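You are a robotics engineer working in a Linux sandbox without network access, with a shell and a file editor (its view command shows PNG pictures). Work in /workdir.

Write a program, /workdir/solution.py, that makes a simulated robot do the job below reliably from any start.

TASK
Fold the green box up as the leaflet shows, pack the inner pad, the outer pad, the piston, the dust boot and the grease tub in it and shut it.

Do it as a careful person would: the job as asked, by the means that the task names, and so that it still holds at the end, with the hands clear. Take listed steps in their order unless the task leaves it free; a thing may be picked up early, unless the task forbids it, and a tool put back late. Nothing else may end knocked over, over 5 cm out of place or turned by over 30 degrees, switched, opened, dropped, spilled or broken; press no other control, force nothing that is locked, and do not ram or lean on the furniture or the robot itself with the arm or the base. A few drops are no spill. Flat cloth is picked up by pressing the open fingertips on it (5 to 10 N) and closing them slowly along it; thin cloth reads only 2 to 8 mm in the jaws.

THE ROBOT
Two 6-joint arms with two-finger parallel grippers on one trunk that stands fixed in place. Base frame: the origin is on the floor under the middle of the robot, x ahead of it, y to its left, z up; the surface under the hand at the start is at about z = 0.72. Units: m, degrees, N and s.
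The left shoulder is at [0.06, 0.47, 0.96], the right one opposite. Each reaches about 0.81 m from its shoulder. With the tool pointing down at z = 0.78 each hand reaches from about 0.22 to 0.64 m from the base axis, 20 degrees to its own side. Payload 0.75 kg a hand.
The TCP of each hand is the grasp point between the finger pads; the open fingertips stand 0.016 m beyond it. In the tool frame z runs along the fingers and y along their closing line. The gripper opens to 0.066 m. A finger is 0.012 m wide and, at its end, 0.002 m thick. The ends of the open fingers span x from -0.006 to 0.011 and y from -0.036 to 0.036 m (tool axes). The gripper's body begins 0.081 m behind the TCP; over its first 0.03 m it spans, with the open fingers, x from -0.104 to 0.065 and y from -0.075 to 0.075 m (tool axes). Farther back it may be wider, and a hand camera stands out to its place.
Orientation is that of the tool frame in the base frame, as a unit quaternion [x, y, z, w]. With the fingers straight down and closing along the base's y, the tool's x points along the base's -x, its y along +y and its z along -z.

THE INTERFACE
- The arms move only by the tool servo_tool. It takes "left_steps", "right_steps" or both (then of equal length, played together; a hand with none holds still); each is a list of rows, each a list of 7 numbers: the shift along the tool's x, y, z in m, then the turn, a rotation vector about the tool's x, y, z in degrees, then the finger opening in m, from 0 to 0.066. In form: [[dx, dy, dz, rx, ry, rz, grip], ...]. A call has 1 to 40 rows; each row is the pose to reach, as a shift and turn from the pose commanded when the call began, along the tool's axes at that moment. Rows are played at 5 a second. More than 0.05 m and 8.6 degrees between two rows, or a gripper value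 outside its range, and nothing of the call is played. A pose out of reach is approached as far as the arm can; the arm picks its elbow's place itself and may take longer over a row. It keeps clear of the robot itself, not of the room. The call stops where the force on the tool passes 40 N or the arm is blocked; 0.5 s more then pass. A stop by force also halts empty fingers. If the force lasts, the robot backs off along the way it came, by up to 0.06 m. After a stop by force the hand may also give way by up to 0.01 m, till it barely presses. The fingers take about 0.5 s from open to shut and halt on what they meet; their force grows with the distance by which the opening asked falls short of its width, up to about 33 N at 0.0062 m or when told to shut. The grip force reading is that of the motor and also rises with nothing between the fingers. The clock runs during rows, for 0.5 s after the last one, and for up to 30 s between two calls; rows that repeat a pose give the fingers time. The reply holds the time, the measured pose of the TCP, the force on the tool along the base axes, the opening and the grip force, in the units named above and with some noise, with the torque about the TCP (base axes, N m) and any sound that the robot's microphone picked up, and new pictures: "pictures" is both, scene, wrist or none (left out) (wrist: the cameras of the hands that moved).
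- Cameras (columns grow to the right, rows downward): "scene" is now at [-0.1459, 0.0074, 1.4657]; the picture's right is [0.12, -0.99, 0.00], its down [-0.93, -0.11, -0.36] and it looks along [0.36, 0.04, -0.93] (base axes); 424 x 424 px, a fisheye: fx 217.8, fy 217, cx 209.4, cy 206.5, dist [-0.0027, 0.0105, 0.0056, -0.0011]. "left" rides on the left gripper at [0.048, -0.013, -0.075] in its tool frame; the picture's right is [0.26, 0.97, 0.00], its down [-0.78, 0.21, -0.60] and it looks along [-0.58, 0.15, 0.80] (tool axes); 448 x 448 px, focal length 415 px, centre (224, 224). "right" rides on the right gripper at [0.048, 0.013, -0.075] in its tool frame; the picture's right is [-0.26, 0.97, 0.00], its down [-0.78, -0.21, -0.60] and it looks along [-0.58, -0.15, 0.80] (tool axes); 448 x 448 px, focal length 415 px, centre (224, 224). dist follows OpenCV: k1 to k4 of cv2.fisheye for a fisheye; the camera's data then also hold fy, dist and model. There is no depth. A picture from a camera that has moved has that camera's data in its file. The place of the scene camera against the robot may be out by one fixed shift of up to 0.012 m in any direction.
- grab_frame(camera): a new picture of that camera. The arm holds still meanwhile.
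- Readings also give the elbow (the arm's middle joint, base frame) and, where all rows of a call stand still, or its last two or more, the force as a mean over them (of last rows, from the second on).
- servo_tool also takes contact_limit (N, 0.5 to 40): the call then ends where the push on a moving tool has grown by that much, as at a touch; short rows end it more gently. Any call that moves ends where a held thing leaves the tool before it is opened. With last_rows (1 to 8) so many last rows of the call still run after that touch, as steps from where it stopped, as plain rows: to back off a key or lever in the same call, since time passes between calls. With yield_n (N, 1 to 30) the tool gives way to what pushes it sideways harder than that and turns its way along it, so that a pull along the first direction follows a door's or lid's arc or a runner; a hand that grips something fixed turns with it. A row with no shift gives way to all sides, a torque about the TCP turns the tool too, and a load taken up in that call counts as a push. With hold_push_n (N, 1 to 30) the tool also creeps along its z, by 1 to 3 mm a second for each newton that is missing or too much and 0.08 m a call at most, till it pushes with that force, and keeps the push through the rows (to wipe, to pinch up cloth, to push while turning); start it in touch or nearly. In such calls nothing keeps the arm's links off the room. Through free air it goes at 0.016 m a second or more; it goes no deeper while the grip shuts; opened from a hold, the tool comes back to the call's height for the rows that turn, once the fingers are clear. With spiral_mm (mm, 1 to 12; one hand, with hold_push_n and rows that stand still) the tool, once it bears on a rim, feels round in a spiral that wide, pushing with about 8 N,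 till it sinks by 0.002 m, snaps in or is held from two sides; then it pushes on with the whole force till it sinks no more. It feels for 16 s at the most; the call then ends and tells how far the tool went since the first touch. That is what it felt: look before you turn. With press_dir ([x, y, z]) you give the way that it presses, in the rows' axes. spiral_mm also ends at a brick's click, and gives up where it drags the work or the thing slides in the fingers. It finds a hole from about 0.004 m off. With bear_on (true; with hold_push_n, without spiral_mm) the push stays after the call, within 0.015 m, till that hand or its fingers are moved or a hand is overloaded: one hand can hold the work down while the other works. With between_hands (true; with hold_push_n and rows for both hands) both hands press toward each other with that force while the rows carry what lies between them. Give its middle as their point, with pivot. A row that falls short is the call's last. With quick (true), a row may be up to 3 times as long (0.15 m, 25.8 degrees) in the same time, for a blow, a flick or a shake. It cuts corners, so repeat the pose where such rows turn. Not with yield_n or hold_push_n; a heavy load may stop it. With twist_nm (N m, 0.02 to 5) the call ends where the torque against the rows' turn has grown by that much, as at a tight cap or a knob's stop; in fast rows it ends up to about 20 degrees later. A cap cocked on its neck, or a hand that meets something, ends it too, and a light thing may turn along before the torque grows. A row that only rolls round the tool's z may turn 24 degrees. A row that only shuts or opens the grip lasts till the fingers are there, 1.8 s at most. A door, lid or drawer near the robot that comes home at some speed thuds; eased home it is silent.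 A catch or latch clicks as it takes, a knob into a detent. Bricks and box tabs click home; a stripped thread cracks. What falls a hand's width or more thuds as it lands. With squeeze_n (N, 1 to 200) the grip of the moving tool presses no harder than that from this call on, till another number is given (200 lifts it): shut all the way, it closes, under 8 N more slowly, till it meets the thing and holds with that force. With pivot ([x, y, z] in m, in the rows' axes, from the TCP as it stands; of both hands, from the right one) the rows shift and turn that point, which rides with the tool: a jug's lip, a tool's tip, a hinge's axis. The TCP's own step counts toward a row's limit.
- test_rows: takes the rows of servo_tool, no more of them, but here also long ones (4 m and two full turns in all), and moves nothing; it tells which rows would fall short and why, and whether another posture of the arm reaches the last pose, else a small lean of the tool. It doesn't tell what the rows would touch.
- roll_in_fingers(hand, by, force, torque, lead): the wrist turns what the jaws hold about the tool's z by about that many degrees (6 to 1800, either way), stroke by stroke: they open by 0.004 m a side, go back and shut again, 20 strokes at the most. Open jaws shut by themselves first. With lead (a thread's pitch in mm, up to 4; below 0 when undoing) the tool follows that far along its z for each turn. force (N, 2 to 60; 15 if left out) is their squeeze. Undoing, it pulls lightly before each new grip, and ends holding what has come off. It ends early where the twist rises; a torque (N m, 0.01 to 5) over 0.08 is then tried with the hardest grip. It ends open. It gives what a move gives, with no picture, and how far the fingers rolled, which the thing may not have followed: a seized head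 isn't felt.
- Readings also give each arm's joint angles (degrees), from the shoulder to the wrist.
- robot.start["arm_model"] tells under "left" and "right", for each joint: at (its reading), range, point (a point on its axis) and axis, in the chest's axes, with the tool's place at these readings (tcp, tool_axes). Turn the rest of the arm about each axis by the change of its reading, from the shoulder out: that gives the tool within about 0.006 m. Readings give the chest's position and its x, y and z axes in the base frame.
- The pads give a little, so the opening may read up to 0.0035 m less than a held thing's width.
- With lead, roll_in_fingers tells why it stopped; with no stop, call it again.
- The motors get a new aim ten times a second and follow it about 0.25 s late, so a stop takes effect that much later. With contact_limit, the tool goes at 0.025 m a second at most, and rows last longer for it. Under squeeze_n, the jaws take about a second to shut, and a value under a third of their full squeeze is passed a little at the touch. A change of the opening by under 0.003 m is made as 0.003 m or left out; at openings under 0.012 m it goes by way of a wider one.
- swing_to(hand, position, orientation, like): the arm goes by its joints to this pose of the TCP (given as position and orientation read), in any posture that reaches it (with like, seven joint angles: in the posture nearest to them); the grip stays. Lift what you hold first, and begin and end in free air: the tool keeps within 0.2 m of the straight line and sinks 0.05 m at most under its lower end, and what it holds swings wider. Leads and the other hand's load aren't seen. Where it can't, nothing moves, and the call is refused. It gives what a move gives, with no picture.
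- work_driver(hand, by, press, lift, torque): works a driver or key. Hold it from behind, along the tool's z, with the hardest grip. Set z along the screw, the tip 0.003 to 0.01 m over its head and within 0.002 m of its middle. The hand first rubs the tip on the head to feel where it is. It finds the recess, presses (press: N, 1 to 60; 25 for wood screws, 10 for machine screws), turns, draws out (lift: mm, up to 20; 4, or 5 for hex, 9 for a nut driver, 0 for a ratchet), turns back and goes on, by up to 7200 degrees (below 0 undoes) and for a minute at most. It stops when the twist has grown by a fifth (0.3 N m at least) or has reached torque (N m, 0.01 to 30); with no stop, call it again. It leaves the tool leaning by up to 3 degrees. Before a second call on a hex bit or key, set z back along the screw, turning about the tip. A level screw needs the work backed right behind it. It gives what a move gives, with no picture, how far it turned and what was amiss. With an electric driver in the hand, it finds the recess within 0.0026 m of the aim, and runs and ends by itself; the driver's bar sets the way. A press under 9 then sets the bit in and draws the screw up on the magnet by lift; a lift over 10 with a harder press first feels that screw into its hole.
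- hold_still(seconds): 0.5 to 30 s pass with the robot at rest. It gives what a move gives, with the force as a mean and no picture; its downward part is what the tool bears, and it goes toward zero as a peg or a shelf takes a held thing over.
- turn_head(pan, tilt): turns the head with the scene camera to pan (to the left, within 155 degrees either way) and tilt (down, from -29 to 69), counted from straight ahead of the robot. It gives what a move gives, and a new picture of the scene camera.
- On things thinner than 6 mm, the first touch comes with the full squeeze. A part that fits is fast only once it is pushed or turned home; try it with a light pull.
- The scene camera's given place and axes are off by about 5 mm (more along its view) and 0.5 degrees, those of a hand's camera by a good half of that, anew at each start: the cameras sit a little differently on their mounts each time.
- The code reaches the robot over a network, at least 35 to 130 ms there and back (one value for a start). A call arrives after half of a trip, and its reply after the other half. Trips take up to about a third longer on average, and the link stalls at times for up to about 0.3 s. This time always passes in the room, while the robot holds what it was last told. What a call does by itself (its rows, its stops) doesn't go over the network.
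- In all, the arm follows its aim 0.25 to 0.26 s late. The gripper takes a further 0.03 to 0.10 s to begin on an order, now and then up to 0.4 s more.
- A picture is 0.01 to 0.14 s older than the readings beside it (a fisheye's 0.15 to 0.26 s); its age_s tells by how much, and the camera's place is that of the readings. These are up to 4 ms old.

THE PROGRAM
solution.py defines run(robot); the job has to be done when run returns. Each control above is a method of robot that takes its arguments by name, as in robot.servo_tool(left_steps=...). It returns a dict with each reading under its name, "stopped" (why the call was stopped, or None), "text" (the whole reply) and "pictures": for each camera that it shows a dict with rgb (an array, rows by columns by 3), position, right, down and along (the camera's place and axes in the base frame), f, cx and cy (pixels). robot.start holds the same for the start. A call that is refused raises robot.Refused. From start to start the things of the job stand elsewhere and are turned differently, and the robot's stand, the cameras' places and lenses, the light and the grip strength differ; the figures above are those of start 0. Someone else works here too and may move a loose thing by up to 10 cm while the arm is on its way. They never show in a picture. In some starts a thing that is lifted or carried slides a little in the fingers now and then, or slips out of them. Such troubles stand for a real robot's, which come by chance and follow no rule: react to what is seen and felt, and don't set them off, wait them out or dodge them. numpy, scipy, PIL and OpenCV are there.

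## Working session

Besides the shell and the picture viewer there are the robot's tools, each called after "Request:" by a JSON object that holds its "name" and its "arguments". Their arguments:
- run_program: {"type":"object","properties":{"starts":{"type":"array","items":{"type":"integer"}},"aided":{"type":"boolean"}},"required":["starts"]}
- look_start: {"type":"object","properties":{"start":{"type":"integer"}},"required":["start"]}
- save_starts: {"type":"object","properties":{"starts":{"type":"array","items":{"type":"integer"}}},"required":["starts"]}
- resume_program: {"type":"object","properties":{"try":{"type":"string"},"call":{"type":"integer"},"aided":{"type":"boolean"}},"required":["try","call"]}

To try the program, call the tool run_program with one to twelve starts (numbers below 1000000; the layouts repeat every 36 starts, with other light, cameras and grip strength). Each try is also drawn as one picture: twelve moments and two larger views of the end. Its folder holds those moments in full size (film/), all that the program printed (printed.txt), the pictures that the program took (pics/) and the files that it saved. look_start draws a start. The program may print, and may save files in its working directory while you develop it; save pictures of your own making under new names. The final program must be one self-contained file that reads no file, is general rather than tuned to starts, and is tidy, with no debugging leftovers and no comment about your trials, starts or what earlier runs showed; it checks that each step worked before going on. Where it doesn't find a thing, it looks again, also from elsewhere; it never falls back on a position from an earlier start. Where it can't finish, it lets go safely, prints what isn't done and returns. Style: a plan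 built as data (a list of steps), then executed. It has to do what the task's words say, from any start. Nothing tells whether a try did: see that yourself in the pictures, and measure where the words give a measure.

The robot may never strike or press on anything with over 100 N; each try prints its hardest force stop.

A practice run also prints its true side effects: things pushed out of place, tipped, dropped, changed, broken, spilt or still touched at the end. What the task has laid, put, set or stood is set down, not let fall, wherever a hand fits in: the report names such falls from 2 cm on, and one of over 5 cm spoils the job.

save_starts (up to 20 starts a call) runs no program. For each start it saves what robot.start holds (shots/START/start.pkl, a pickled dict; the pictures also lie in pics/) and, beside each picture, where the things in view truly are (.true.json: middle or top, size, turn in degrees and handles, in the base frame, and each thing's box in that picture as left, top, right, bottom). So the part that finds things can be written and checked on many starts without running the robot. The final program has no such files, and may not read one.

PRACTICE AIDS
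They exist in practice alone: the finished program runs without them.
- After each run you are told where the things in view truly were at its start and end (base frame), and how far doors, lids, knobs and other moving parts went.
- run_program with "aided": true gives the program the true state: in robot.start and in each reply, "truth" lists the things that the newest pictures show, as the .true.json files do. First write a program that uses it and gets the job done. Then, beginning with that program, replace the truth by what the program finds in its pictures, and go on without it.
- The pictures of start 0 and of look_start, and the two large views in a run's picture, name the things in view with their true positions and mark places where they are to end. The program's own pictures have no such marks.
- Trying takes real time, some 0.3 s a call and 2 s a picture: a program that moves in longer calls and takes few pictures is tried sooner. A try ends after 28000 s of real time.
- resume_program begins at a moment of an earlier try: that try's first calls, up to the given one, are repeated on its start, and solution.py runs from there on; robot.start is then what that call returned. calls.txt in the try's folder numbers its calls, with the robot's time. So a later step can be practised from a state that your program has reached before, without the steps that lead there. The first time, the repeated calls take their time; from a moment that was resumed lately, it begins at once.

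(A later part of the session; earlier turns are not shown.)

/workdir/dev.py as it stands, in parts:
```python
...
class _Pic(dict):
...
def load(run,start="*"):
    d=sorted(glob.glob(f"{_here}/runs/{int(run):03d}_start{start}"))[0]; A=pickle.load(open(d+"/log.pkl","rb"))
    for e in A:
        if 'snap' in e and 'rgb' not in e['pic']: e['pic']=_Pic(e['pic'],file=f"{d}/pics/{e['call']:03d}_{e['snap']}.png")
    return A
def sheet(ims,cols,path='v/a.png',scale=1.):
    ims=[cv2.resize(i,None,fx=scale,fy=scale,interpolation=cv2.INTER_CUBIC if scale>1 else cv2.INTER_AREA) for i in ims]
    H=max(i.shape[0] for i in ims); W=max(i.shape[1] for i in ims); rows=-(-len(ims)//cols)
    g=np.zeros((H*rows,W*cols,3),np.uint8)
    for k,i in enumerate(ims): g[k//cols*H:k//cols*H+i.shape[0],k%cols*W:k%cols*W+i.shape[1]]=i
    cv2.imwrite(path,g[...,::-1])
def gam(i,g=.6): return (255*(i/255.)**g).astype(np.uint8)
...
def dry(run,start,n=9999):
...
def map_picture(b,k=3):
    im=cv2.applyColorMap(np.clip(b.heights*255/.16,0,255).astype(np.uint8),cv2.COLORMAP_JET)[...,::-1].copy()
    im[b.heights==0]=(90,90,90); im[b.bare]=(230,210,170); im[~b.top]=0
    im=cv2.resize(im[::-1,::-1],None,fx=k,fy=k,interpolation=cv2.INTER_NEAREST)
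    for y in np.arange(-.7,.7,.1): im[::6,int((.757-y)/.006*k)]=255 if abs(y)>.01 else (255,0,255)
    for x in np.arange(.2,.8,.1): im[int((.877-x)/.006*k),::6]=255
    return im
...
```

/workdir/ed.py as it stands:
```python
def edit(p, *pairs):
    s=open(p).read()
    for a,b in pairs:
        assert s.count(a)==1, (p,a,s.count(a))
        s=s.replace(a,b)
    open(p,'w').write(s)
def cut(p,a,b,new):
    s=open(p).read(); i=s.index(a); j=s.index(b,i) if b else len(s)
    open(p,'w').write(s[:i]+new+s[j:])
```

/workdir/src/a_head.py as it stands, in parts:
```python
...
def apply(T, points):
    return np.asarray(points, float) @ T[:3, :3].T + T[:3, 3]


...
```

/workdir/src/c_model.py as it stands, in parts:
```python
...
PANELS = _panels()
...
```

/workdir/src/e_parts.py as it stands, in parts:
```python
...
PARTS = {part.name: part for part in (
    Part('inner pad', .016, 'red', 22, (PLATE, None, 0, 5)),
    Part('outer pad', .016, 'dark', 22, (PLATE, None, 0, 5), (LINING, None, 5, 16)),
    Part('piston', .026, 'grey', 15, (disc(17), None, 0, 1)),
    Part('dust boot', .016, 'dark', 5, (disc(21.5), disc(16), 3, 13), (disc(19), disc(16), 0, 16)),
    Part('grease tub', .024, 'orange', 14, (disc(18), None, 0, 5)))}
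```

```bash
cd /workdir && awk '/^== 16/{f=1} f' runs/074_start57/out.txt | cut -c1-170 | head -110
```

```text
== 16 pack the inner pad | call 612 t 1237
head 0.72 184 186 0.84 5
slide {'left': [2.0, -3.0], 'right': [2.0, 1.0]}
slide {'left': [2.0, -4.0], 'right': [2.0, 1.0]}
slide {'left': [2.0, -3.0], 'right': [2.0, -0.0]}
623  fit 198 0.80 moved 7 -6 -1.3 err 6 0 0.0  | 
head 0.69 101 101 0.58 5
slide {'left': [3.0, -2.0], 'right': [3.0, 2.0]}
slide {'left': [4.0, -3.0], 'right': [3.0, 1.0]}
slide {'left': [3.0, -2.0], 'right': [2.0, 1.0]}
635  fit 178 0.84 moved 1 4 -0.4 err 5 0 -0.1  | 
head 0.57 124 113 0.67 15
inner pad right cost 2.42 z [ 0.  0. -1.] [ 0.556 -0.282] -> [ 0.298 -0.02 ] 0
look inner pad 0.98 [-0.4 -3.6]
644 grip       tip 215 -278 1.2 miss -0.9 0.2 -1.8 F -12 -5 6 w 39.4 g 22 | front 89.5 | 336 -6 721 y0 t0
645 up         tip 215 -278 49.1 miss -0.7 0.2 1.1 F 2 1 -10 w 39.4 g 23 |  | 336 -6 721 y0 t0
651 down       tip -43 -13 2.7 miss 0.1 1.0 -3.3 F -2 -4 3 w 39.4 g 23 |  | 336 -6 721 y0 t0
put inner pad 0.97 (array([-2.4,  2. ]), 0)
== 17 pack the outer pad | call 655 t 1316
head 0.66 137 139 0.82 8
outer pad right cost 8.64 z [ 0.12 -0.12 -0.98] [ 0.632 -0.364] -> [0.31  0.038] 180
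outer pad right cost 1.77 z [ 0.12 -0.12 -0.98] [ 0.632 -0.364] -> [ 0.568 -0.296] -45
look outer pad 0.97 [-2.6  0.6]
665 grip       tip 291 -355 4.0 miss 0.5 0.8 0.1 F -12 -3 4 w 41.4 g 21 | flap 61.3 | 336 -6 721 y0 t0
666 up         tip 292 -355 49.8 miss 0.7 1.3 0.9 F 10 2 -9 w 41.4 g 22 |  | 336 -6 721 y0 t0
672 down       tip 229 -288 3.7 miss -0.1 1.5 -0.1 F -14 -6 8 w 41.4 g 21 |  | 336 -6 721 y0 t0
put outer pad 0.94 (array([2.4, 2. ]), 0)
outer pad right cost 7.97 z [ 0.12 -0.12 -0.98] [ 0.57  -0.294] -> [0.31  0.038] 180
look outer pad 0.96 [-1.4  0. ]
688 grip       tip 230 -287 4.3 miss -0.2 0.3 0.4 F -8 -3 4 w 41.4 g 22 |  | 336 -6 721 y0 t0
689 up         tip 230 -286 53.2 miss -1.0 1.5 4.3 F 2 0 -10 w 41.4 g 22 |  | 336 -6 721 y0 t0
695 down       tip -32 48 8.5 miss 1.4 4.1 1.7 F 3 3 3 w 41.4 g 23 |  | 336 -6 721 y0 t0
put outer pad 0.94 (array([-2.4,  5. ]), 0)
pack the outer pad: the outer pad does not lie clear of the walls
head 0.77 196 207 0.91 13
702  fit 212 0.79 moved 1 -0 0.1 err 6 -0 -0.1  | 
== 17 pack the outer pad | call 702 t 1395
head 0.42 124 116 0.66 15
outer pad left cost 8.56 z [-0.18 -0.1  -0.98] [0.307 0.043] -> [0.31  0.038] 180
look outer pad 0.91 [3. 0.]
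710 grip       tip -33 49 7.4 miss 0.3 -0.2 -1.6 F -1 2 4 w 41.2 g 22 |  | 336 -6 721 y0 t0
711 up         tip -33 51 50.8 miss 0.2 2.6 -3.1 F -0 0 -9 w 41.2 g 22 | bearL 86.8 | 336 -6 721 y0 t0
715 down       tip -34 43 7.6 miss -0.8 -1.0 -1.3 F -6 10 7 w 41.2 g 22 |  | 336 -6 721 y0 t0
put outer pad 0.77 (array([-1., -4.]), 0)
== 18 pack the piston | call 719 t 1423
head 0.61 142 145 0.86 16
piston right cost 1.02 z [-0.15 -0.09 -0.98] [ 0.482 -0.223] -> [0.411 0.001] 165
look piston 0.98 [0.8 0. ]
729 grip       tip 139 -217 6.8 miss -2.4 -0.6 -3.1 F -11 -5 4 w 32.6 g 15 |  | 336 -6 721 y0 t0
730 up         tip 140 -214 56.2 miss -0.8 2.8 1.3 F -0 -0 -8 w 32.6 g 15 |  | 336 -6 721 y0 t0
736 down       tip 69 10 12.2 miss -1.0 1.6 -0.7 F -3 -2 4 w 32.6 g 15 |  | 336 -6 721 y0 t0
put piston 1.0 (array([-2.6,  2.6]), -165)
== 19 pack the dust boot | call 741 t 1464
head 0.74 165 168 0.81 13
dust boot left cost 4.68 z [ 0.45 -0.12 -0.88] [0.628 0.192] -> [ 0.371 -0.025] 0
dust boot left cost 2.23 z [ 0.45 -0.12 -0.88] [0.628 0.192] -> [0.532 0.232] 60
look dust boot 0.87 [ 3.  -1.4]
755 grip       tip 290 197 5.0 miss -0.3 -1.1 -0.4 F -12 6 6 w 37.6 g 3 |  | 336 -6 721 y0 t0
756 up         tip 287 199 48.6 miss -3.0 0.6 -1.8 F 12 -6 -9 w 37.6 g 3 |  | 336 -6 721 y0 t0
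760 down       tip 189 242 4.8 miss -1.8 0.5 -0.6 F -13 7 11 w 38.0 g 4 |  | 336 -6 721 y0 t0
put dust boot 0.9 (array([-1.6,  2.4]), -60)
dust boot left cost 3.77 z [ 0.    0.17 -0.98] [0.53  0.234] -> [ 0.379 -0.033] 150
look dust boot 0.84 [0.4 0. ]
772 grip       tip 186 243 2.3 miss -1.5 -0.2 -1.6 F 0 -1 5 w 37.6 g 3 |  | 336 -6 721 y0 t0
773 up         tip 186 242 53.3 miss -1.0 -1.0 4.5 F 10 -7 -6 w 36.8 g 4 |  | 336 -6 721 y0 t0
781 down       tip 34 -26 5.4 miss -2.1 1.1 -1.5 F -14 18 9 w 37.2 g 4 |  | 336 -6 721 y0 t0
put dust boot 0.91 (array([-2.,  2.]), -150)
== 20 pack the grease tub | call 785 t 1559
head 0.71 151 155 0.77 13
grease tub left cost 10.20 z [ 0.46 -0.46 -0.75] [0.656 0.108] -> [0.376 0.023] 15
grease tub left cost 5.11 z [ 0.46 -0.46 -0.75] [0.656 0.108] -> [0.532 0.232] 60
look grease tub 0.98 [1. 0.]
796 grip       tip 319 112 8.9 miss 0.9 -1.4 -1.4 F 1 -1 3 w 34.8 g 14 |  | 336 -6 721 y0 t0
797 up         tip 318 113 56.5 miss 0.2 -0.8 1.2 F 21 -10 -10 w 34.8 g 14 |  | 336 -6 721 y0 t0
806 down       tip 195 239 9.3 miss 1.5 -2.2 -1.0 F -8 7 10 w 34.8 g 15 |  | 336 -6 721 y0 t0
put grease tub 0.98 (array([ 2. , -1.4]), -60)
grease tub left cost 4.40 z [ 0.24  0.24 -0.94] [0.534 0.231] -> [0.376 0.031] -45
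look grease tub 0.98 [ 0.  -0.4]
819 grip       tip 193 237 9.0 miss 1.0 -2.1 0.3 F -11 9 4 w 34.4 g 12 |  | 336 -6 721 y0 t0
820 up         tip 192 238 53.7 miss -0.1 -1.6 0.0 F 9 -7 -8 w 34.4 g 12 |  | 336 -6 721 y0 t0
826 down       tip 38 38 12.3 miss 1.6 -0.1 0.6 F -6 12 8 w 34.4 g 12 |  | 336 -6 721 y0 t0
put grease tub 1.0 (array([2.4, 0. ]), 45)
== 21 shut the lid | call 831 t 1671
833  fit 193 0.89 moved -1 -0 -0.2 err 5 -0 -0.2 back -1(0) | 
pair right [ 0.01  0.71 -0.71]
head 0.66 191 193 0.91 12
lid left [-0.01 -0.77 -0.64] cost 0.10 slack 14 gap 20 q [  -1.   25.  135.   72.   54. -151.]
841 hook_stroke tip 2 310 80.8 miss 2.2 1.5 2.3 F 3 -1 -9 w 0.0 g 20 | flap 62.0 front 90.5 inner 98.5 top 80.5 | 336 -6 721 y0 t0
844  fit 185 0.84 moved 0 -0 0.1 err 4 -1 -0.1 back 16(-99) | 
lid left [-0.01 -0.77 -0.64] cost 0.00 slack 15 gap 25 q [   1.   28.  135.   76.   53. -154.]
848 swing_stroke tip 1 39 80.5 miss 0.8 -1.2 0.6 F -5 11 6 w 0.0 g 20 | back 90.5 bearL 90.1 flap 61.3 lid 52.0 | 336 -6 721 y0 t0
851 lower      tip 2 26 71.1 miss 1.9 -0.0 -2.7 F -9 14 4 w 0.0 g 20 | front 89.5 lid 64.5 | 337 -11 721 y-1 t0
854  fit 163 0.85 moved -0 -6 -0.9 err 4 -1 -0.2 back 92(90) | 
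856 lower      tip 2 27 68.9 miss 1.6 1.4 -3.4 F -7 11 2 w 0.0 g 20 | lid 69.2 | 337 -12 721 y-1 t0
flap right [ 0.01  0.36 -0.93] cost 0.06 slack 17 gap 34 q [ 43.  19. 114.  26.  36. 112.]
863 steer      tip 1 -61 56.9 miss 0.8 2.8 1.6 F -7 -12 4 w 0.0 g 20 | back 88.9 flap 114.2 lid 71.3 | 337 -12 721 y-1 t0
865 lower      tip 3 22 65.0 miss 2.6 2.8 -4.1 F -1 9 8 w 0.0 g 20 | flap 115.9 lid 77.0 | 337 -12 721 y-1 t0
866 lean       tip 2 -61 58.0 miss 2.2 2.9 3.6 F 10 6 -10 w 0.0 g 19 | flap 118.9 lid 77.6 | 337 -12 721 y-1 t0
868 lower      tip 3 19 61.4 miss 3.0 1.2 -2.0 F -4 12 14 w 0.0 g 20 | back 90.0 flap 124.2 lid 80.0 | 337 -12 721 y-1 t0
869 away       tip 1 -110 112.3 miss 1.4 3.3 4.8 F 8 8 -7 w 0.0 g 19 | back 89.1 bearL 89.5 flap 92.7 lid 86.2 | 337 -12 721 y-1 t0
870 home       tip 2 8 117.7 miss 2.4 -2.3 4.4 F -1 1 -8 w 0.0 g 20 | back 87.4 flap 87.7 lid 91.9 | 337 -13 721 y-1 t0
873  fit 99 0.56 moved 5 0 0.2 err 8 0 -0.3 back 95(87) | lid 83(92)
head 0.58 8 7 1.00 3
876  fit 121 0.83 moved 2 2 0.2 err 6 1 -0.2 back 89(87) | flap 60(88) lid 58(92)
pair right [ 0.01  0.71 -0.71]
head 0.42 94 100 0.59 4
lid left [-0.01 -0.47 -0.88] cost 0.05 slack 25 gap 53 q [ 43.  15. 107.  30.  44. -63.]
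884 swing_stroke tip -1 43 76.4 miss -0.7 -1.2 -3.3 F -9 11 3 w 0.0 g 20 | bearR 89.5 front 90.6 inner 97.6 top 81.5 | 337 -12 721 y-1 t0
887 lower      tip -0 25 70.2 miss -0.4 -1.3 -3.6 F -6 7 2 w 0.0 g 19 | front 89.5 | 337 -12 721 y-1 t0
889  fit 133 0.98 moved 2 -1 0.1 err 8 -0 0.1 back 90(87) | 
```

```bash
cd /workdir && cat > /tmp/b1.py <<'E'
import sys; sys.path.insert(0,'/workdir')
from dev import *
for run in sys.argv[1:]:
  for d in sorted(glob.glob('runs/%03d_start*'%int(run))):
    s=d.split('start')[1]
    if not os.path.exists(d+'/log.pkl'): continue
    last={}; n=0; step=0
    for e in load(run,s):
        if 'reply' in e:
            n=e['n']; step=pickle.loads(e['state']).get('step') if e['state'] else 0
        for t in (e['reply'].get('truth') if 'reply' in e else e.get('truth')) or []:
            if t['name'].startswith('green') or t['name'] in PARTS or 'centre' not in t: continue
            c=np.array(t['centre']); L=last.setdefault(t['name'],[])
            near=[x for x in L if np.linalg.norm(x[0]-c)<(.035 if 'nut' in t['name'] else .2)]
            if near:
                x=min(near,key=lambda x:np.linalg.norm(x[0]-c))
                if np.linalg.norm(c-x[0])>.0025: print(run,s,t['name'],((c-x[0])*1000).round(),'calls',x[1],n,'step',step)
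                x[:]=[c,n]
            else: L.append([c,n])
E
python3 /tmp/b1.py 72 73 74 | head -30
cat > /tmp/m1.py <<'E'
import sys; sys.path.insert(0,'/workdir')
from dev import *
import importlib.util
ims=[]
for e in load(74,57):
    if 'snap' in e and e['call'] in (873,876,889,893,897,899): im=gam(e['pic']['rgb'],.75); cv2.putText(im,str(e['call']),(5,20),0,.6,(255,255,0),2); ims.append(im)
rig,room=dry(74,57,131)
m=map_picture(room.bench,3)
def px(p): return (int((.757-p[1])/.006*3),int((.877-p[0])/.006*3))
for T,col in ((room.box,(255,0,0)),(room.stages['side'],(0,160,0)),(room.stages['wings'],(0,0,255))):
    for name,(*_,o) in PANELS.items():
        if col==(0,0,255) and name not in('floor','back','lid','flap','wingL','wingR'): continue
        cv2.polylines(m,[np.array([px(p) for p in apply(T,np.c_[o,0*o[:,0]])])],True,col,1)
cv2.imwrite('v/b.png',m[...,::-1]); sheet(ims[:4],4,scale=.8)
E
python3 /tmp/m1.py; tail -12 runs/074_start57/out.txt | cut -c1-150
```

```text
72 21 coolant outlet [  5. -10.   0.] calls 382 540 step 19
72 8 rusty thermostat [16.  5.  0.] calls 660 661 step 23
74 57 leaflet [11.  8.  0.] calls 147 156 step 4
74 57 leaflet [5. 5. 0.] calls 159 168 step 4
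74 57 leaflet [4. 3. 0.] calls 171 180 step 4
74 57 coolant outlet [ 9. -6.  0.] calls 402 561 step 15
pair right [ 0.01  0.71 -0.71]
head 0.42 94 100 0.59 4
lid left [-0.01 -0.47 -0.88] cost 0.05 slack 25 gap 53 q [ 43.  15. 107.  30.  44. -63.]
884 swing_stroke tip -1 43 76.4 miss -0.7 -1.2 -3.3 F -9 11 3 w 0.0 g 20 | bearR 89.5 front 90.6 inner 97.6 top 81.5 | 337 -12 721 y-1 t0
887 lower      tip -0 25 70.2 miss -0.4 -1.3 -3.6 F -6 7 2 w 0.0 g 19 | front 89.5 | 337 -12 721 y-1 t0
889  fit 133 0.98 moved 2 -1 0.1 err 8 -0 0.1 back 90(87) | 
shut the lid: the lid does not stand as it should
head 0.56 78 75 0.70 4
895  fit 151 0.87 moved -2 3 -0.1 err 5 2 -0.1  | top 78(82) wingL 86(90)
== 21 shut the lid | call 895 t 1830
897  fit 196 0.89 moved 1 -3 -0.0 err 7 -1 -0.1 back 88(87) | front 101(90) top 77(82) wingL 85(90)
901 END        | [ WARN:0@0.399] global loadsave.cpp:275 findDecoder imread_('/workdir/runs/074_start57/pics/873_left.png'): can't open/read file: check file path/integrity
Traceback (most recent call last):
  File "/tmp/m1.py", line 6, in <module>
    if 'snap' in e and e['call'] in (873,876,889,893,897,899): im=gam(e['pic']['rgb'],.75); cv2.putText(im,str(e['call']),(5,20),0,.6,(255,255,0),2); ims.append(im)
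                                                                      ~~~~~~~~^^^^^^^
  File "/workdir/dev.py", line 9, in __missing__
    return cv2.imread(s['file'])[...,::-1].copy()
           ~~~~~~~~~~~~~~~~~~~~~^^^^^^^^^^
TypeError: 'NoneType' object is not subscriptable
```

View /workdir/v/b.png

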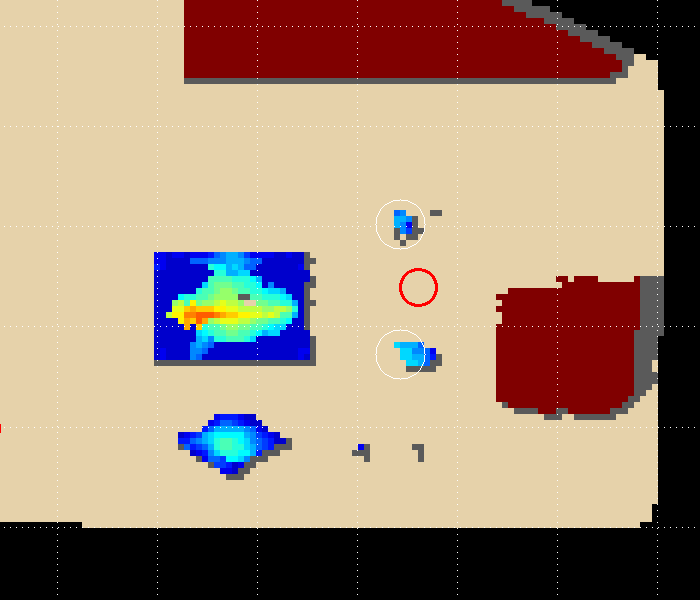

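View /workdir/v/a.png

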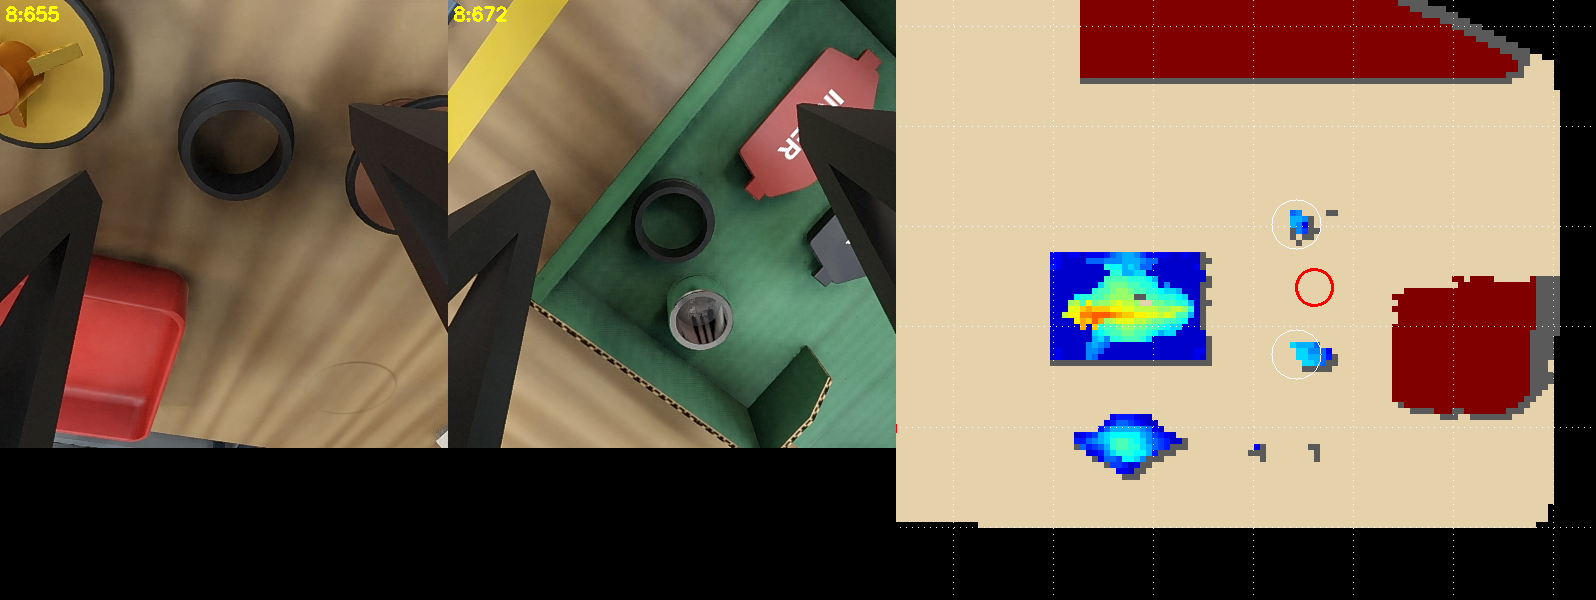

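```bash
cd /workdir && ls runs/074_start57/pics/*.png | xargs -n1 basename | sed -n '1,8p;$p' | tr '\n' ' '; ls runs/074_start57/pics/*.png | wc -l; python3 - <<'E'
import sys; sys.path.insert(0,'/workdir')
from dev import *
S=[(e['call'],e['snap']) for e in load(74,57) if 'snap' in e]; print(len(S),S[:6],S[-3:])
E
ls runs/074_start57/pics/*.png | xargs -n1 basename | sort -n | tail -5 | tr '\n' ' '
```

```text
000_left.png 000_right.png 000_scene.png 003_scene.png 008_left.png 012_left.png 015_left.png 021_right.png 947_scene.png 151
146 [(7, 'left'), (10, 'left'), (13, 'left'), (17, 'right'), (19, 'right'), (23, 'right')] [(895, 'left'), (897, 'left'), (900, 'scene')]
936_right.png 940_scene.png 942_left.png 944_left.png 947_scene.png 
```

```bash
cd /workdir && python3 - <<'E'
from ed import *
edit('dev.py',('''    for e in A:
        if 'snap' in e and 'rgb' not in e['pic']: e['pic']=_Pic(e['pic'],file=f"{d}/pics/{e['call']:03d}_{e['snap']}.png")''',
'''    S=[e for e in A if 'snap' in e]; G=[int(l.split()[0]) for l in open(d+'/calls.txt') if 'grab_frame' in l][-len(S):]
    for e,g in zip(S,G):
        if 'rgb' not in e['pic']: e['pic']=_Pic(e['pic'],file=f"{d}/pics/{g:03d}_{e['snap']}.png")'''))
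E
python3 /tmp/m1.py
```

```text
[ WARN:0@0.342] global loadsave.cpp:275 findDecoder imread_('/workdir/runs/074_start57/pics/873_left.png'): can't open/read file: check file path/integrity
Traceback (most recent call last):
  File "/tmp/m1.py", line 6, in <module>
    if 'snap' in e and e['call'] in (873,876,889,893,897,899): im=gam(e['pic']['rgb'],.75); cv2.putText(im,str(e['call']),(5,20),0,.6,(255,255,0),2); ims.append(im)
                                                                      ~~~~~~~~^^^^^^^
  File "/workdir/dev.py", line 9, in __missing__
    return cv2.imread(s['file'])[...,::-1].copy()
           ~~~~~~~~~~~~~~~~~~~~~^^^^^^^^^^
TypeError: 'NoneType' object is not subscriptable
```

View /workdir/v/b.png

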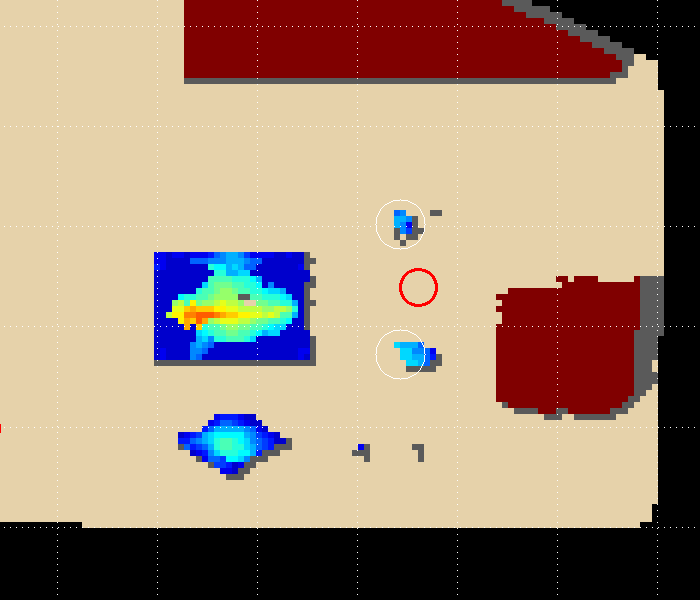

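View /workdir/v/a.png

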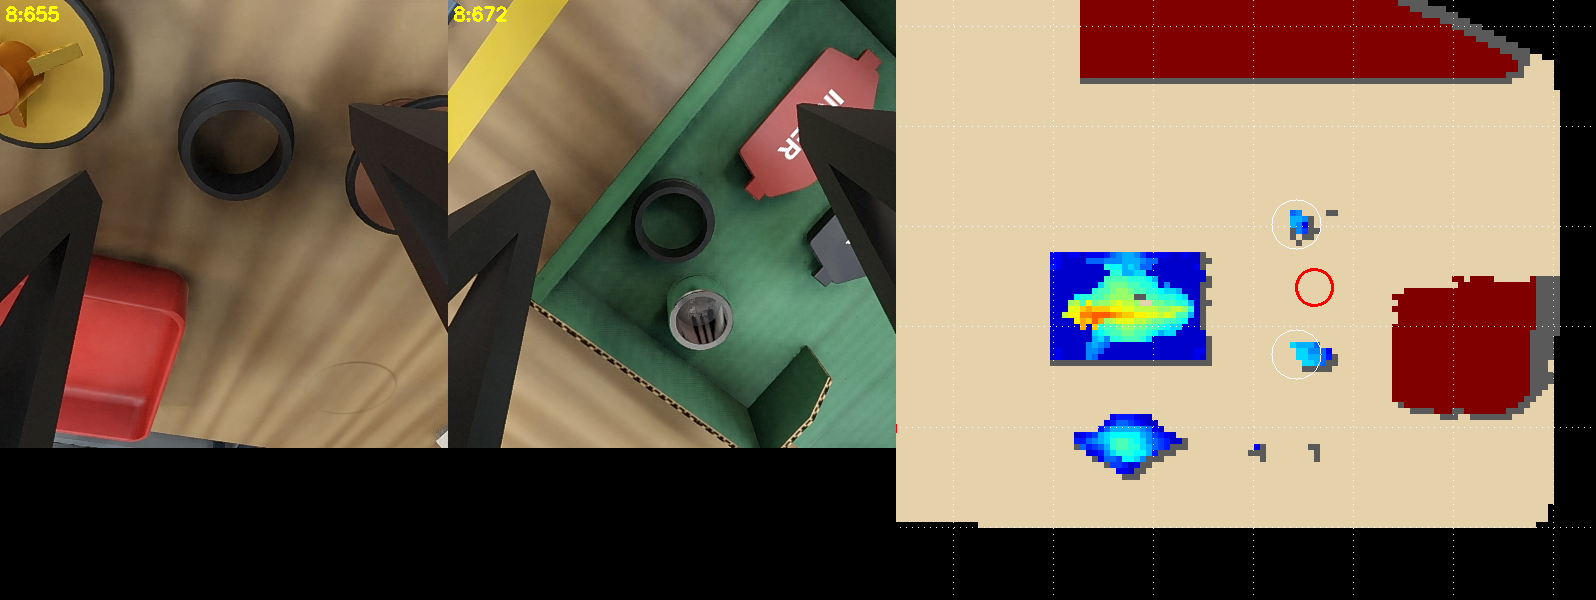

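```bash
cd /workdir && python3 - <<'E'
from ed import *
edit('dev.py',('''G=[int(l.split()[0]) for l in open(d+'/calls.txt') if 'grab_frame' in l][-len(S):]
    for e,g in zip(S,G):
        if 'rgb' not in e['pic']: e['pic']=_Pic(e['pic'],file=f"{d}/pics/{g:03d}_{e['snap']}.png")''','''G=sorted(glob.glob(d+'/pics/*.png'),key=lambda f:int(os.path.basename(f).split('_')[0]))
    for e in S[::-1]:
        if 'rgb' not in e['pic']:
            while not G[-1].endswith(e['snap']+'.png'): G.pop()
            e['pic']=_Pic(e['pic'],file=G.pop())'''))
E
rm v/a.png v/b.png; python3 /tmp/m1.py && python3 -c "
import cv2,numpy as np
a=cv2.imread('v/a.png'); b=cv2.imread('v/b.png'); print(a.shape,b.shape)
g=np.zeros((a.shape[0]+b.shape[0],max(a.shape[1],b.shape[1]),3),np.uint8); g[:a.shape[0],:a.shape[1]]=a; g[a.shape[0]:,:b.shape[1]]=b; cv2.imwrite('v/c.png',g)"
```

```text
(358, 1432, 3) (390, 780, 3)
```

View /workdir/v/c.png

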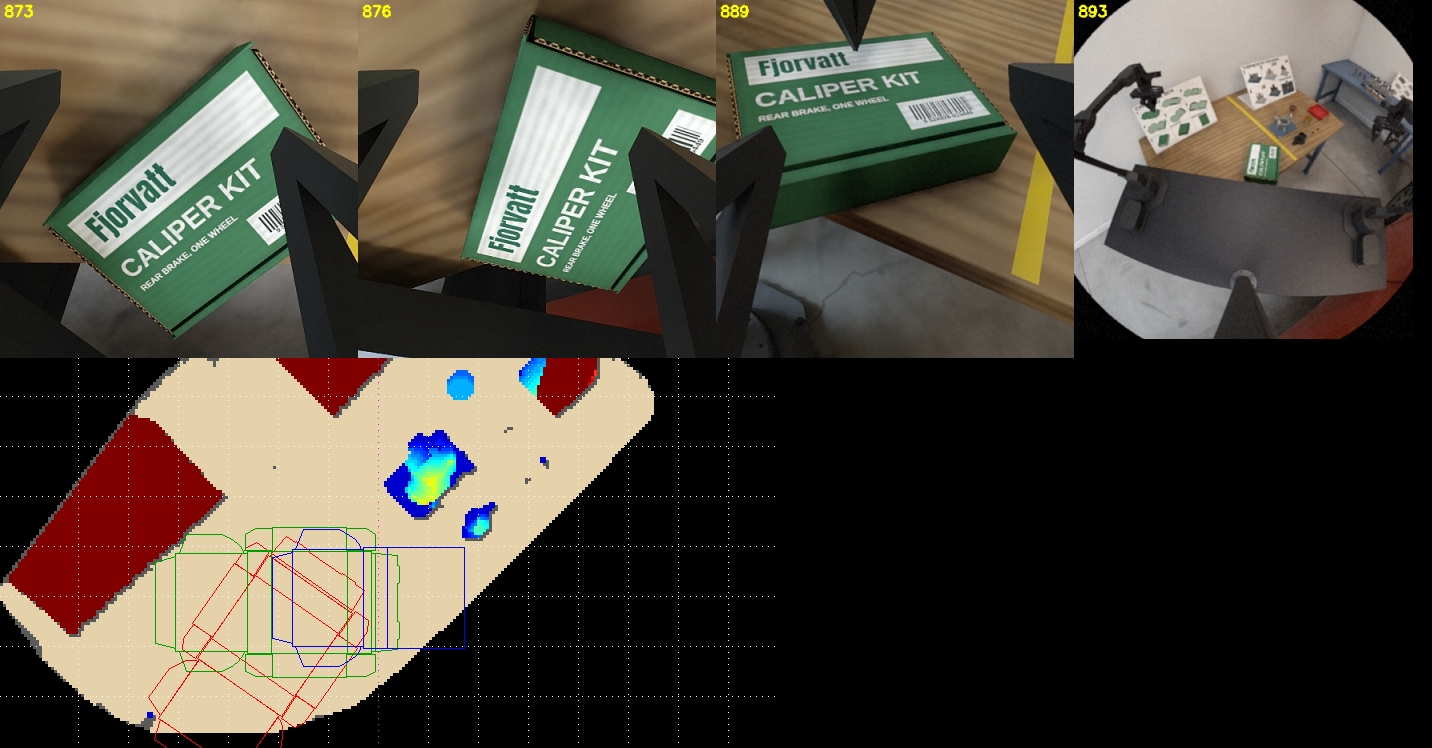

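```bash
cd /workdir && for d in runs/07[234]_start*; do awk -v d=$(basename $d) '/ home |home_stroke/{f=1; printf "%s%s", (n++?" | H ":d" H "), ""} f&&/ fit /{s=$0; sub(/moved.*err -?[0-9]+ -?[0-9]+ -?[0-9.]+/,"",s); gsub(/(wing|fear|bear|side)[LR] [0-9-]+\([0-9-]+\)/,"",s); gsub(/(top|inner|flap|front) [0-9-]+\([0-9-]+\)/,"",s); gsub(/ +/," ",s); sub(/^[0-9]+ fit/,"",s); printf "[%s]", s} END{if(n)print ""}' $d/out.txt; done | cut -c1-230
```

```text
072_start1 H [ 60 0.72 back 84(87)? | lid 96(92)][ 126 0.87 back 88(87) | lid 96(92)]
072_start11 H [ 98 0.79 back 88(87) | lid 86(93)] | H [ 77 0.59 back 0(87)? | lid 2(93)][ 202 0.87 back 88(87) | lid 97(93)]
072_start12 H [ 76 0.79 back 87(87) | lid 58(92)][ 131 0.92 back 92(87) | lid 87(91)][ 113 0.94 | ][ 106 0.97 back 89(87) | ]
072_start13 H [ 73 0.76 back 86(87) | lid 96(92)]
072_start31 H [ 91 0.93 back 87(87) | ]
072_start4 H [ 57 0.64 back 106(87) | lid 49(92)][ 143 0.90 back 88(87) | ]
072_start8 H [ 195 0.83 back 90(87) | ]
073_start15 H [ 87 0.81 back 87(87) | ]
073_start25 H [ 34 0.48 back 106(87) | lid 55(91)][ 124 0.80 back 89(87) | lid 87(91)]
073_start29 H [ 22 0.69 back 97(87)? | lid 57(91)][ 100 0.85 back 86(87) | ]
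074_start39 H [ 77 0.64 back 104(87) | lid 74(92)][ 75 0.47 back 10(87)? | lid 2(92)][ 199 0.90 back 89(87) | ]
074_start43 H [ 59 0.69 back 105(87) | lid 70(92)][ 194 0.75 back 90(87) | ]
074_start57 H [ 99 0.56 back 95(87) | lid 83(92)][ 121 0.83 back 89(87) | lid 58(92)][ 133 0.98 back 90(87) | ][ 151 0.87 | ][ 196 0.89 back 88(87) | ]
074_start60 H [ 91 0.96 back 88(87) | ]
074_start64 H [ 0 0.00 back 87(88)? | lid 63(93)][ 177 0.79 back 88(88) | lid 97(93)]
074_start66 H [ 48 0.91 back 86(87) | lid 59(92)][ 157 0.95 back 89(87) | lid 98(92)]
074_start68 H [ 26 0.29 back 84(87)? | lid 57(92)][ 65 0.57 back 87(87) | ][ 206 0.87 back 88(87) | lid 96(92)]
074_start71 H [ 27 0.96 back 87(87)? | ][ 206 0.92 back 88(87) | ]
```

```bash
cd /workdir && sed -n '/^class Fit/,/^def find_box/p' src/e_fit.py; sed -n '/^def visible_rim/,$p' src/d_see.py; grep -n "share" src/d_see.py | head
```

```text
class Fit:
    """The box's pose, its loose folds (each given with its spread) and a small correction of the camera, fitted to the edges
    in a picture. What the folds in but carry is left out."""

    def __init__(self, view, pose, angles=(), loose=(), but=(), reaches=(12, 8, 5, 3, 3), **spreads):
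        self.pose, self.angles, self.camera, loose = pose, dict(angles), view.pose, dict(loose)
        prior = prior_of(loose, **spreads)
        total, used = np.zeros(len(prior)), ~np.any([np.zeros(len(NAMES))] + [CARRIES[name] for name in but], 0)
        for reach in reaches:
            panel, uv, normal, J = rim_slopes(view, inv(self.camera) @ self.pose, self.angles, loose)
            offset, found = green_edges(view, uv, normal, reach if view.dist is None else max(2, reach / 3))
            found &= used[panel]
            step, self.information = robust_step(J[found], offset[found], max(.5, reach / 4), prior, -total)
            total += step
            self.pose, self.camera = self.pose @ nudge(step[:6]), self.camera @ nudge(step[-6:])
            for name, change in zip(loose, step[6:]):
                self.angles[name] = self.angles.get(name, 0.) + np.degrees(change)
        self.panel, self.close = panel[used[panel]], (found & (np.abs(offset - J @ step) < 1.2))[used[panel]]
        self.count, self.share = self.close.sum(), self.close.sum() / max(len(self.close), 1)
        self.doubt = np.sqrt(np.diag(np.linalg.inv(self.information + prior)))


def find_angle(view, box_to_camera, angles, name, low, high):
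    """The angle of a fold at which the rim of what it carries fits a picture best."""
    def match(angle):
        panel, _, uv, normal = visible_rim(view, box_to_camera, panel_frames({**angles, name: angle}))
        own = CARRIES[name][panel]
        return (green_edges(view, uv[own], normal[own], 2.5)[1] - .4).sum()
    return max(np.arange(low, high + 1, 2.5), key=match)


def find_box(view, angles=(), guess=None, reach=.35, turns=180):
def visible_rim(view, box_to_camera, frames):
    """The rim points at which the camera should see the green end: their panels, their places in camera axes,
    their pixels, and the directions in the picture away from the green."""
    to_camera = np.array([box_to_camera @ frames[name] for name in NAMES])
    eye = np.array([inv(T)[2, 3] for T in to_camera])
    index, level = np.tile(np.arange(len(RIM_PANEL)), 2), np.repeat((0., CARD), len(RIM_PANEL))
    panel = RIM_PANEL[index]
    R = to_camera[panel, :3, :3]
    P = np.einsum('nij,nj->ni', R, np.column_stack([RIM_POINT[index], level])) + to_camera[panel, :3, 3]
    along = np.einsum('nij,nj->ni', R[:, :, :2], RIM_NORMAL[index, ::-1] * (-1, 1))
    near, uv = (eye[panel] - level) * (level - CARD / 2) > 0, view.pixels(P)
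    keep = (P[:, 2] > .03) & view.inside(uv) & (sample(view.hidden, uv) < .5)
    panel, P, uv, along, near, cut = (a[keep] for a in (panel, P, uv, along, near, RIM_CUT[index]))
    normal = (view.pixels(P + 1e-4 * along) - uv)[:, ::-1] * (1, -1)
    normal /= np.maximum(np.linalg.norm(normal, axis=1, keepdims=True), 1e-9)
    hit, face = (a.reshape(2, -1) for a in cast(to_camera, view.rays(np.vstack([uv - 2.5 * normal, uv + 2.5 * normal]))))
    green, beyond = np.where(face[0], hit, hit[::-1])
    keep = (face[0] != face[1]) & np.where(near, (green == panel) & ((beyond < 0) | cut & (beyond == panel)), cut & (beyond == panel) & (green != panel))
    return panel[keep], P[keep], uv[keep], (normal * np.where(face[0], 1, -1)[:, None])[keep]


def green_edges(view, uv, normal, reach):
    """How far along each normal the green ends, and whether such an edge was found."""
    steps = np.arange(-reach - 2, reach + 2.01, .5)
    line = uv[:, None] + normal[:, None] * steps[:, None]
    green, share, hidden = sample(view.green, line), sample(view.share, line), sample(view.hidden, line)
    inner, outer = green[:, :-8], green[:, 8:]
    at = steps[4:-4]
    fall = (green[:, 3:-5] - green[:, 5:-3]) / (inner + 4)
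    good = (share[:, :-8] > .16) & (outer < .55 * inner) & (hidden[:, 8:] < .5) & (hidden[:, :-8] < .5) & view.inside(line[:, 4:-4])
    score = np.where(good, fall * np.exp(-.7 * (at / reach) ** 2), 0)
    k = np.clip(score.argmax(1), 1, len(at) - 2)
    rows = np.arange(len(uv))
    slope = green[:, 3:-5] - green[:, 5:-3]
    a, b, c = slope[rows, k - 1], slope[rows, k], slope[rows, k + 1]
    fine = np.clip(.5 * (a - c) / np.minimum(a - 2 * b + c, -1e-6), -1, 1)
    return at[k] + .5 * fine, score[rows, k] > .06


15:        self.share = self.green / (self.light + 8)
146:    green, share, hidden = sample(view.green, line), sample(view.share, line), sample(view.hidden, line)
150:    good = (share[:, :-8] > .16) & (outer < .55 * inner) & (hidden[:, 8:] < .5) & (hidden[:, :-8] < .5) & view.inside(line[:, 4:-4])
```

```bash
cd /workdir; ls; wc -l src/*.py; cat build.sh; cat dry.sh
```

```text
__pycache__
base0.py
build.sh
bundle.py
cal4.pkl
calfit.py
dev.py
dry.sh
ed.py
errfit.py
exp
final.py
geo.py
mon.sh
old
pics
rect.py
runs
shots
solution.py
src
start0
sumry.sh
tab.py
tipfit.py
tools_d1.py
top.py
v
    66 src/a_head.py
    50 src/b_kin.py
    48 src/c_model.py
   159 src/d_see.py
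   151 src/e_fit.py
   113 src/e_parts.py
   104 src/f_map.py
   298 src/f_rig.py
   177 src/g_room.py
    99 src/h_survey.py
   132 src/i_check.py
   130 src/k_shift.py
   155 src/m_crease.py
   121 src/n_ears.py
   197 src/o_front.py
   168 src/p_lid.py
   275 src/q_parts.py
    57 src/r_stage.py
    90 src/s_plan.py
    11 src/z_run.py
  2601 total
#!/bin/bash
# build.sh exp/X.py [RUN:START:CALL|last ...]
cd /workdir; cat src/[a-y]_*.py exp/devkit.py > solution.py; X=$1; shift
if [ -n "$1" ]; then python3 - "$@" >> solution.py <<'P'
import sys,glob,zlib,base64,pickle
out=[]
for spec in sys.argv[1:]:
    run,start,call=spec.split(':')
    f=glob.glob(f'/workdir/runs/{int(run):03d}_start{start}')[0]; A=pickle.load(open(f+'/log.pkl','rb'))
    e=[e for e in A if 'reply' in e and (call=='last' or e['n']<=int(call))][-1]
    n=[int(l.split()[0]) for l in open(f+'/calls.txt') if l.split()[0].isdigit() and abs(float(l.split()[1])-e['reply']['time'])<.06 and 'grab' not in l][-1]
    b=pickle.dumps(dict(n=n,time=e['reply']['time'],arms=e['arms'],scene_error=e['scene_error'],clicks=e.get('clicks',0),state=pickle.loads(e['state']),bench=A[-1]['bench']))
    out.append(base64.b64encode(zlib.compress(b)).decode()); print('try',f.split('/')[-1],'call',n,file=sys.stderr)
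print('RESUME =',repr(out))
P
else echo 'RESUME = None' >> solution.py; fi
cat $X >> solution.py; python3 -m py_compile solution.py
#!/bin/bash
# dry.sh RUN:START ... : dry runs, two at a time
cd /workdir; printf '%s\n' "$@" | OMP_NUM_THREADS=1 xargs -P2 -I{} sh -c 'a={}; python3 -u tools_d1.py ${a%:*} ${a#*:} > /tmp/dry_${a#*:}.txt 2>&1'
for a in "$@"; do echo "## $a"; grep -v "^== \|^slide\|^pair\| slack \|inspect" /tmp/dry_${a#*:}.txt | cut -c1-130; done
```

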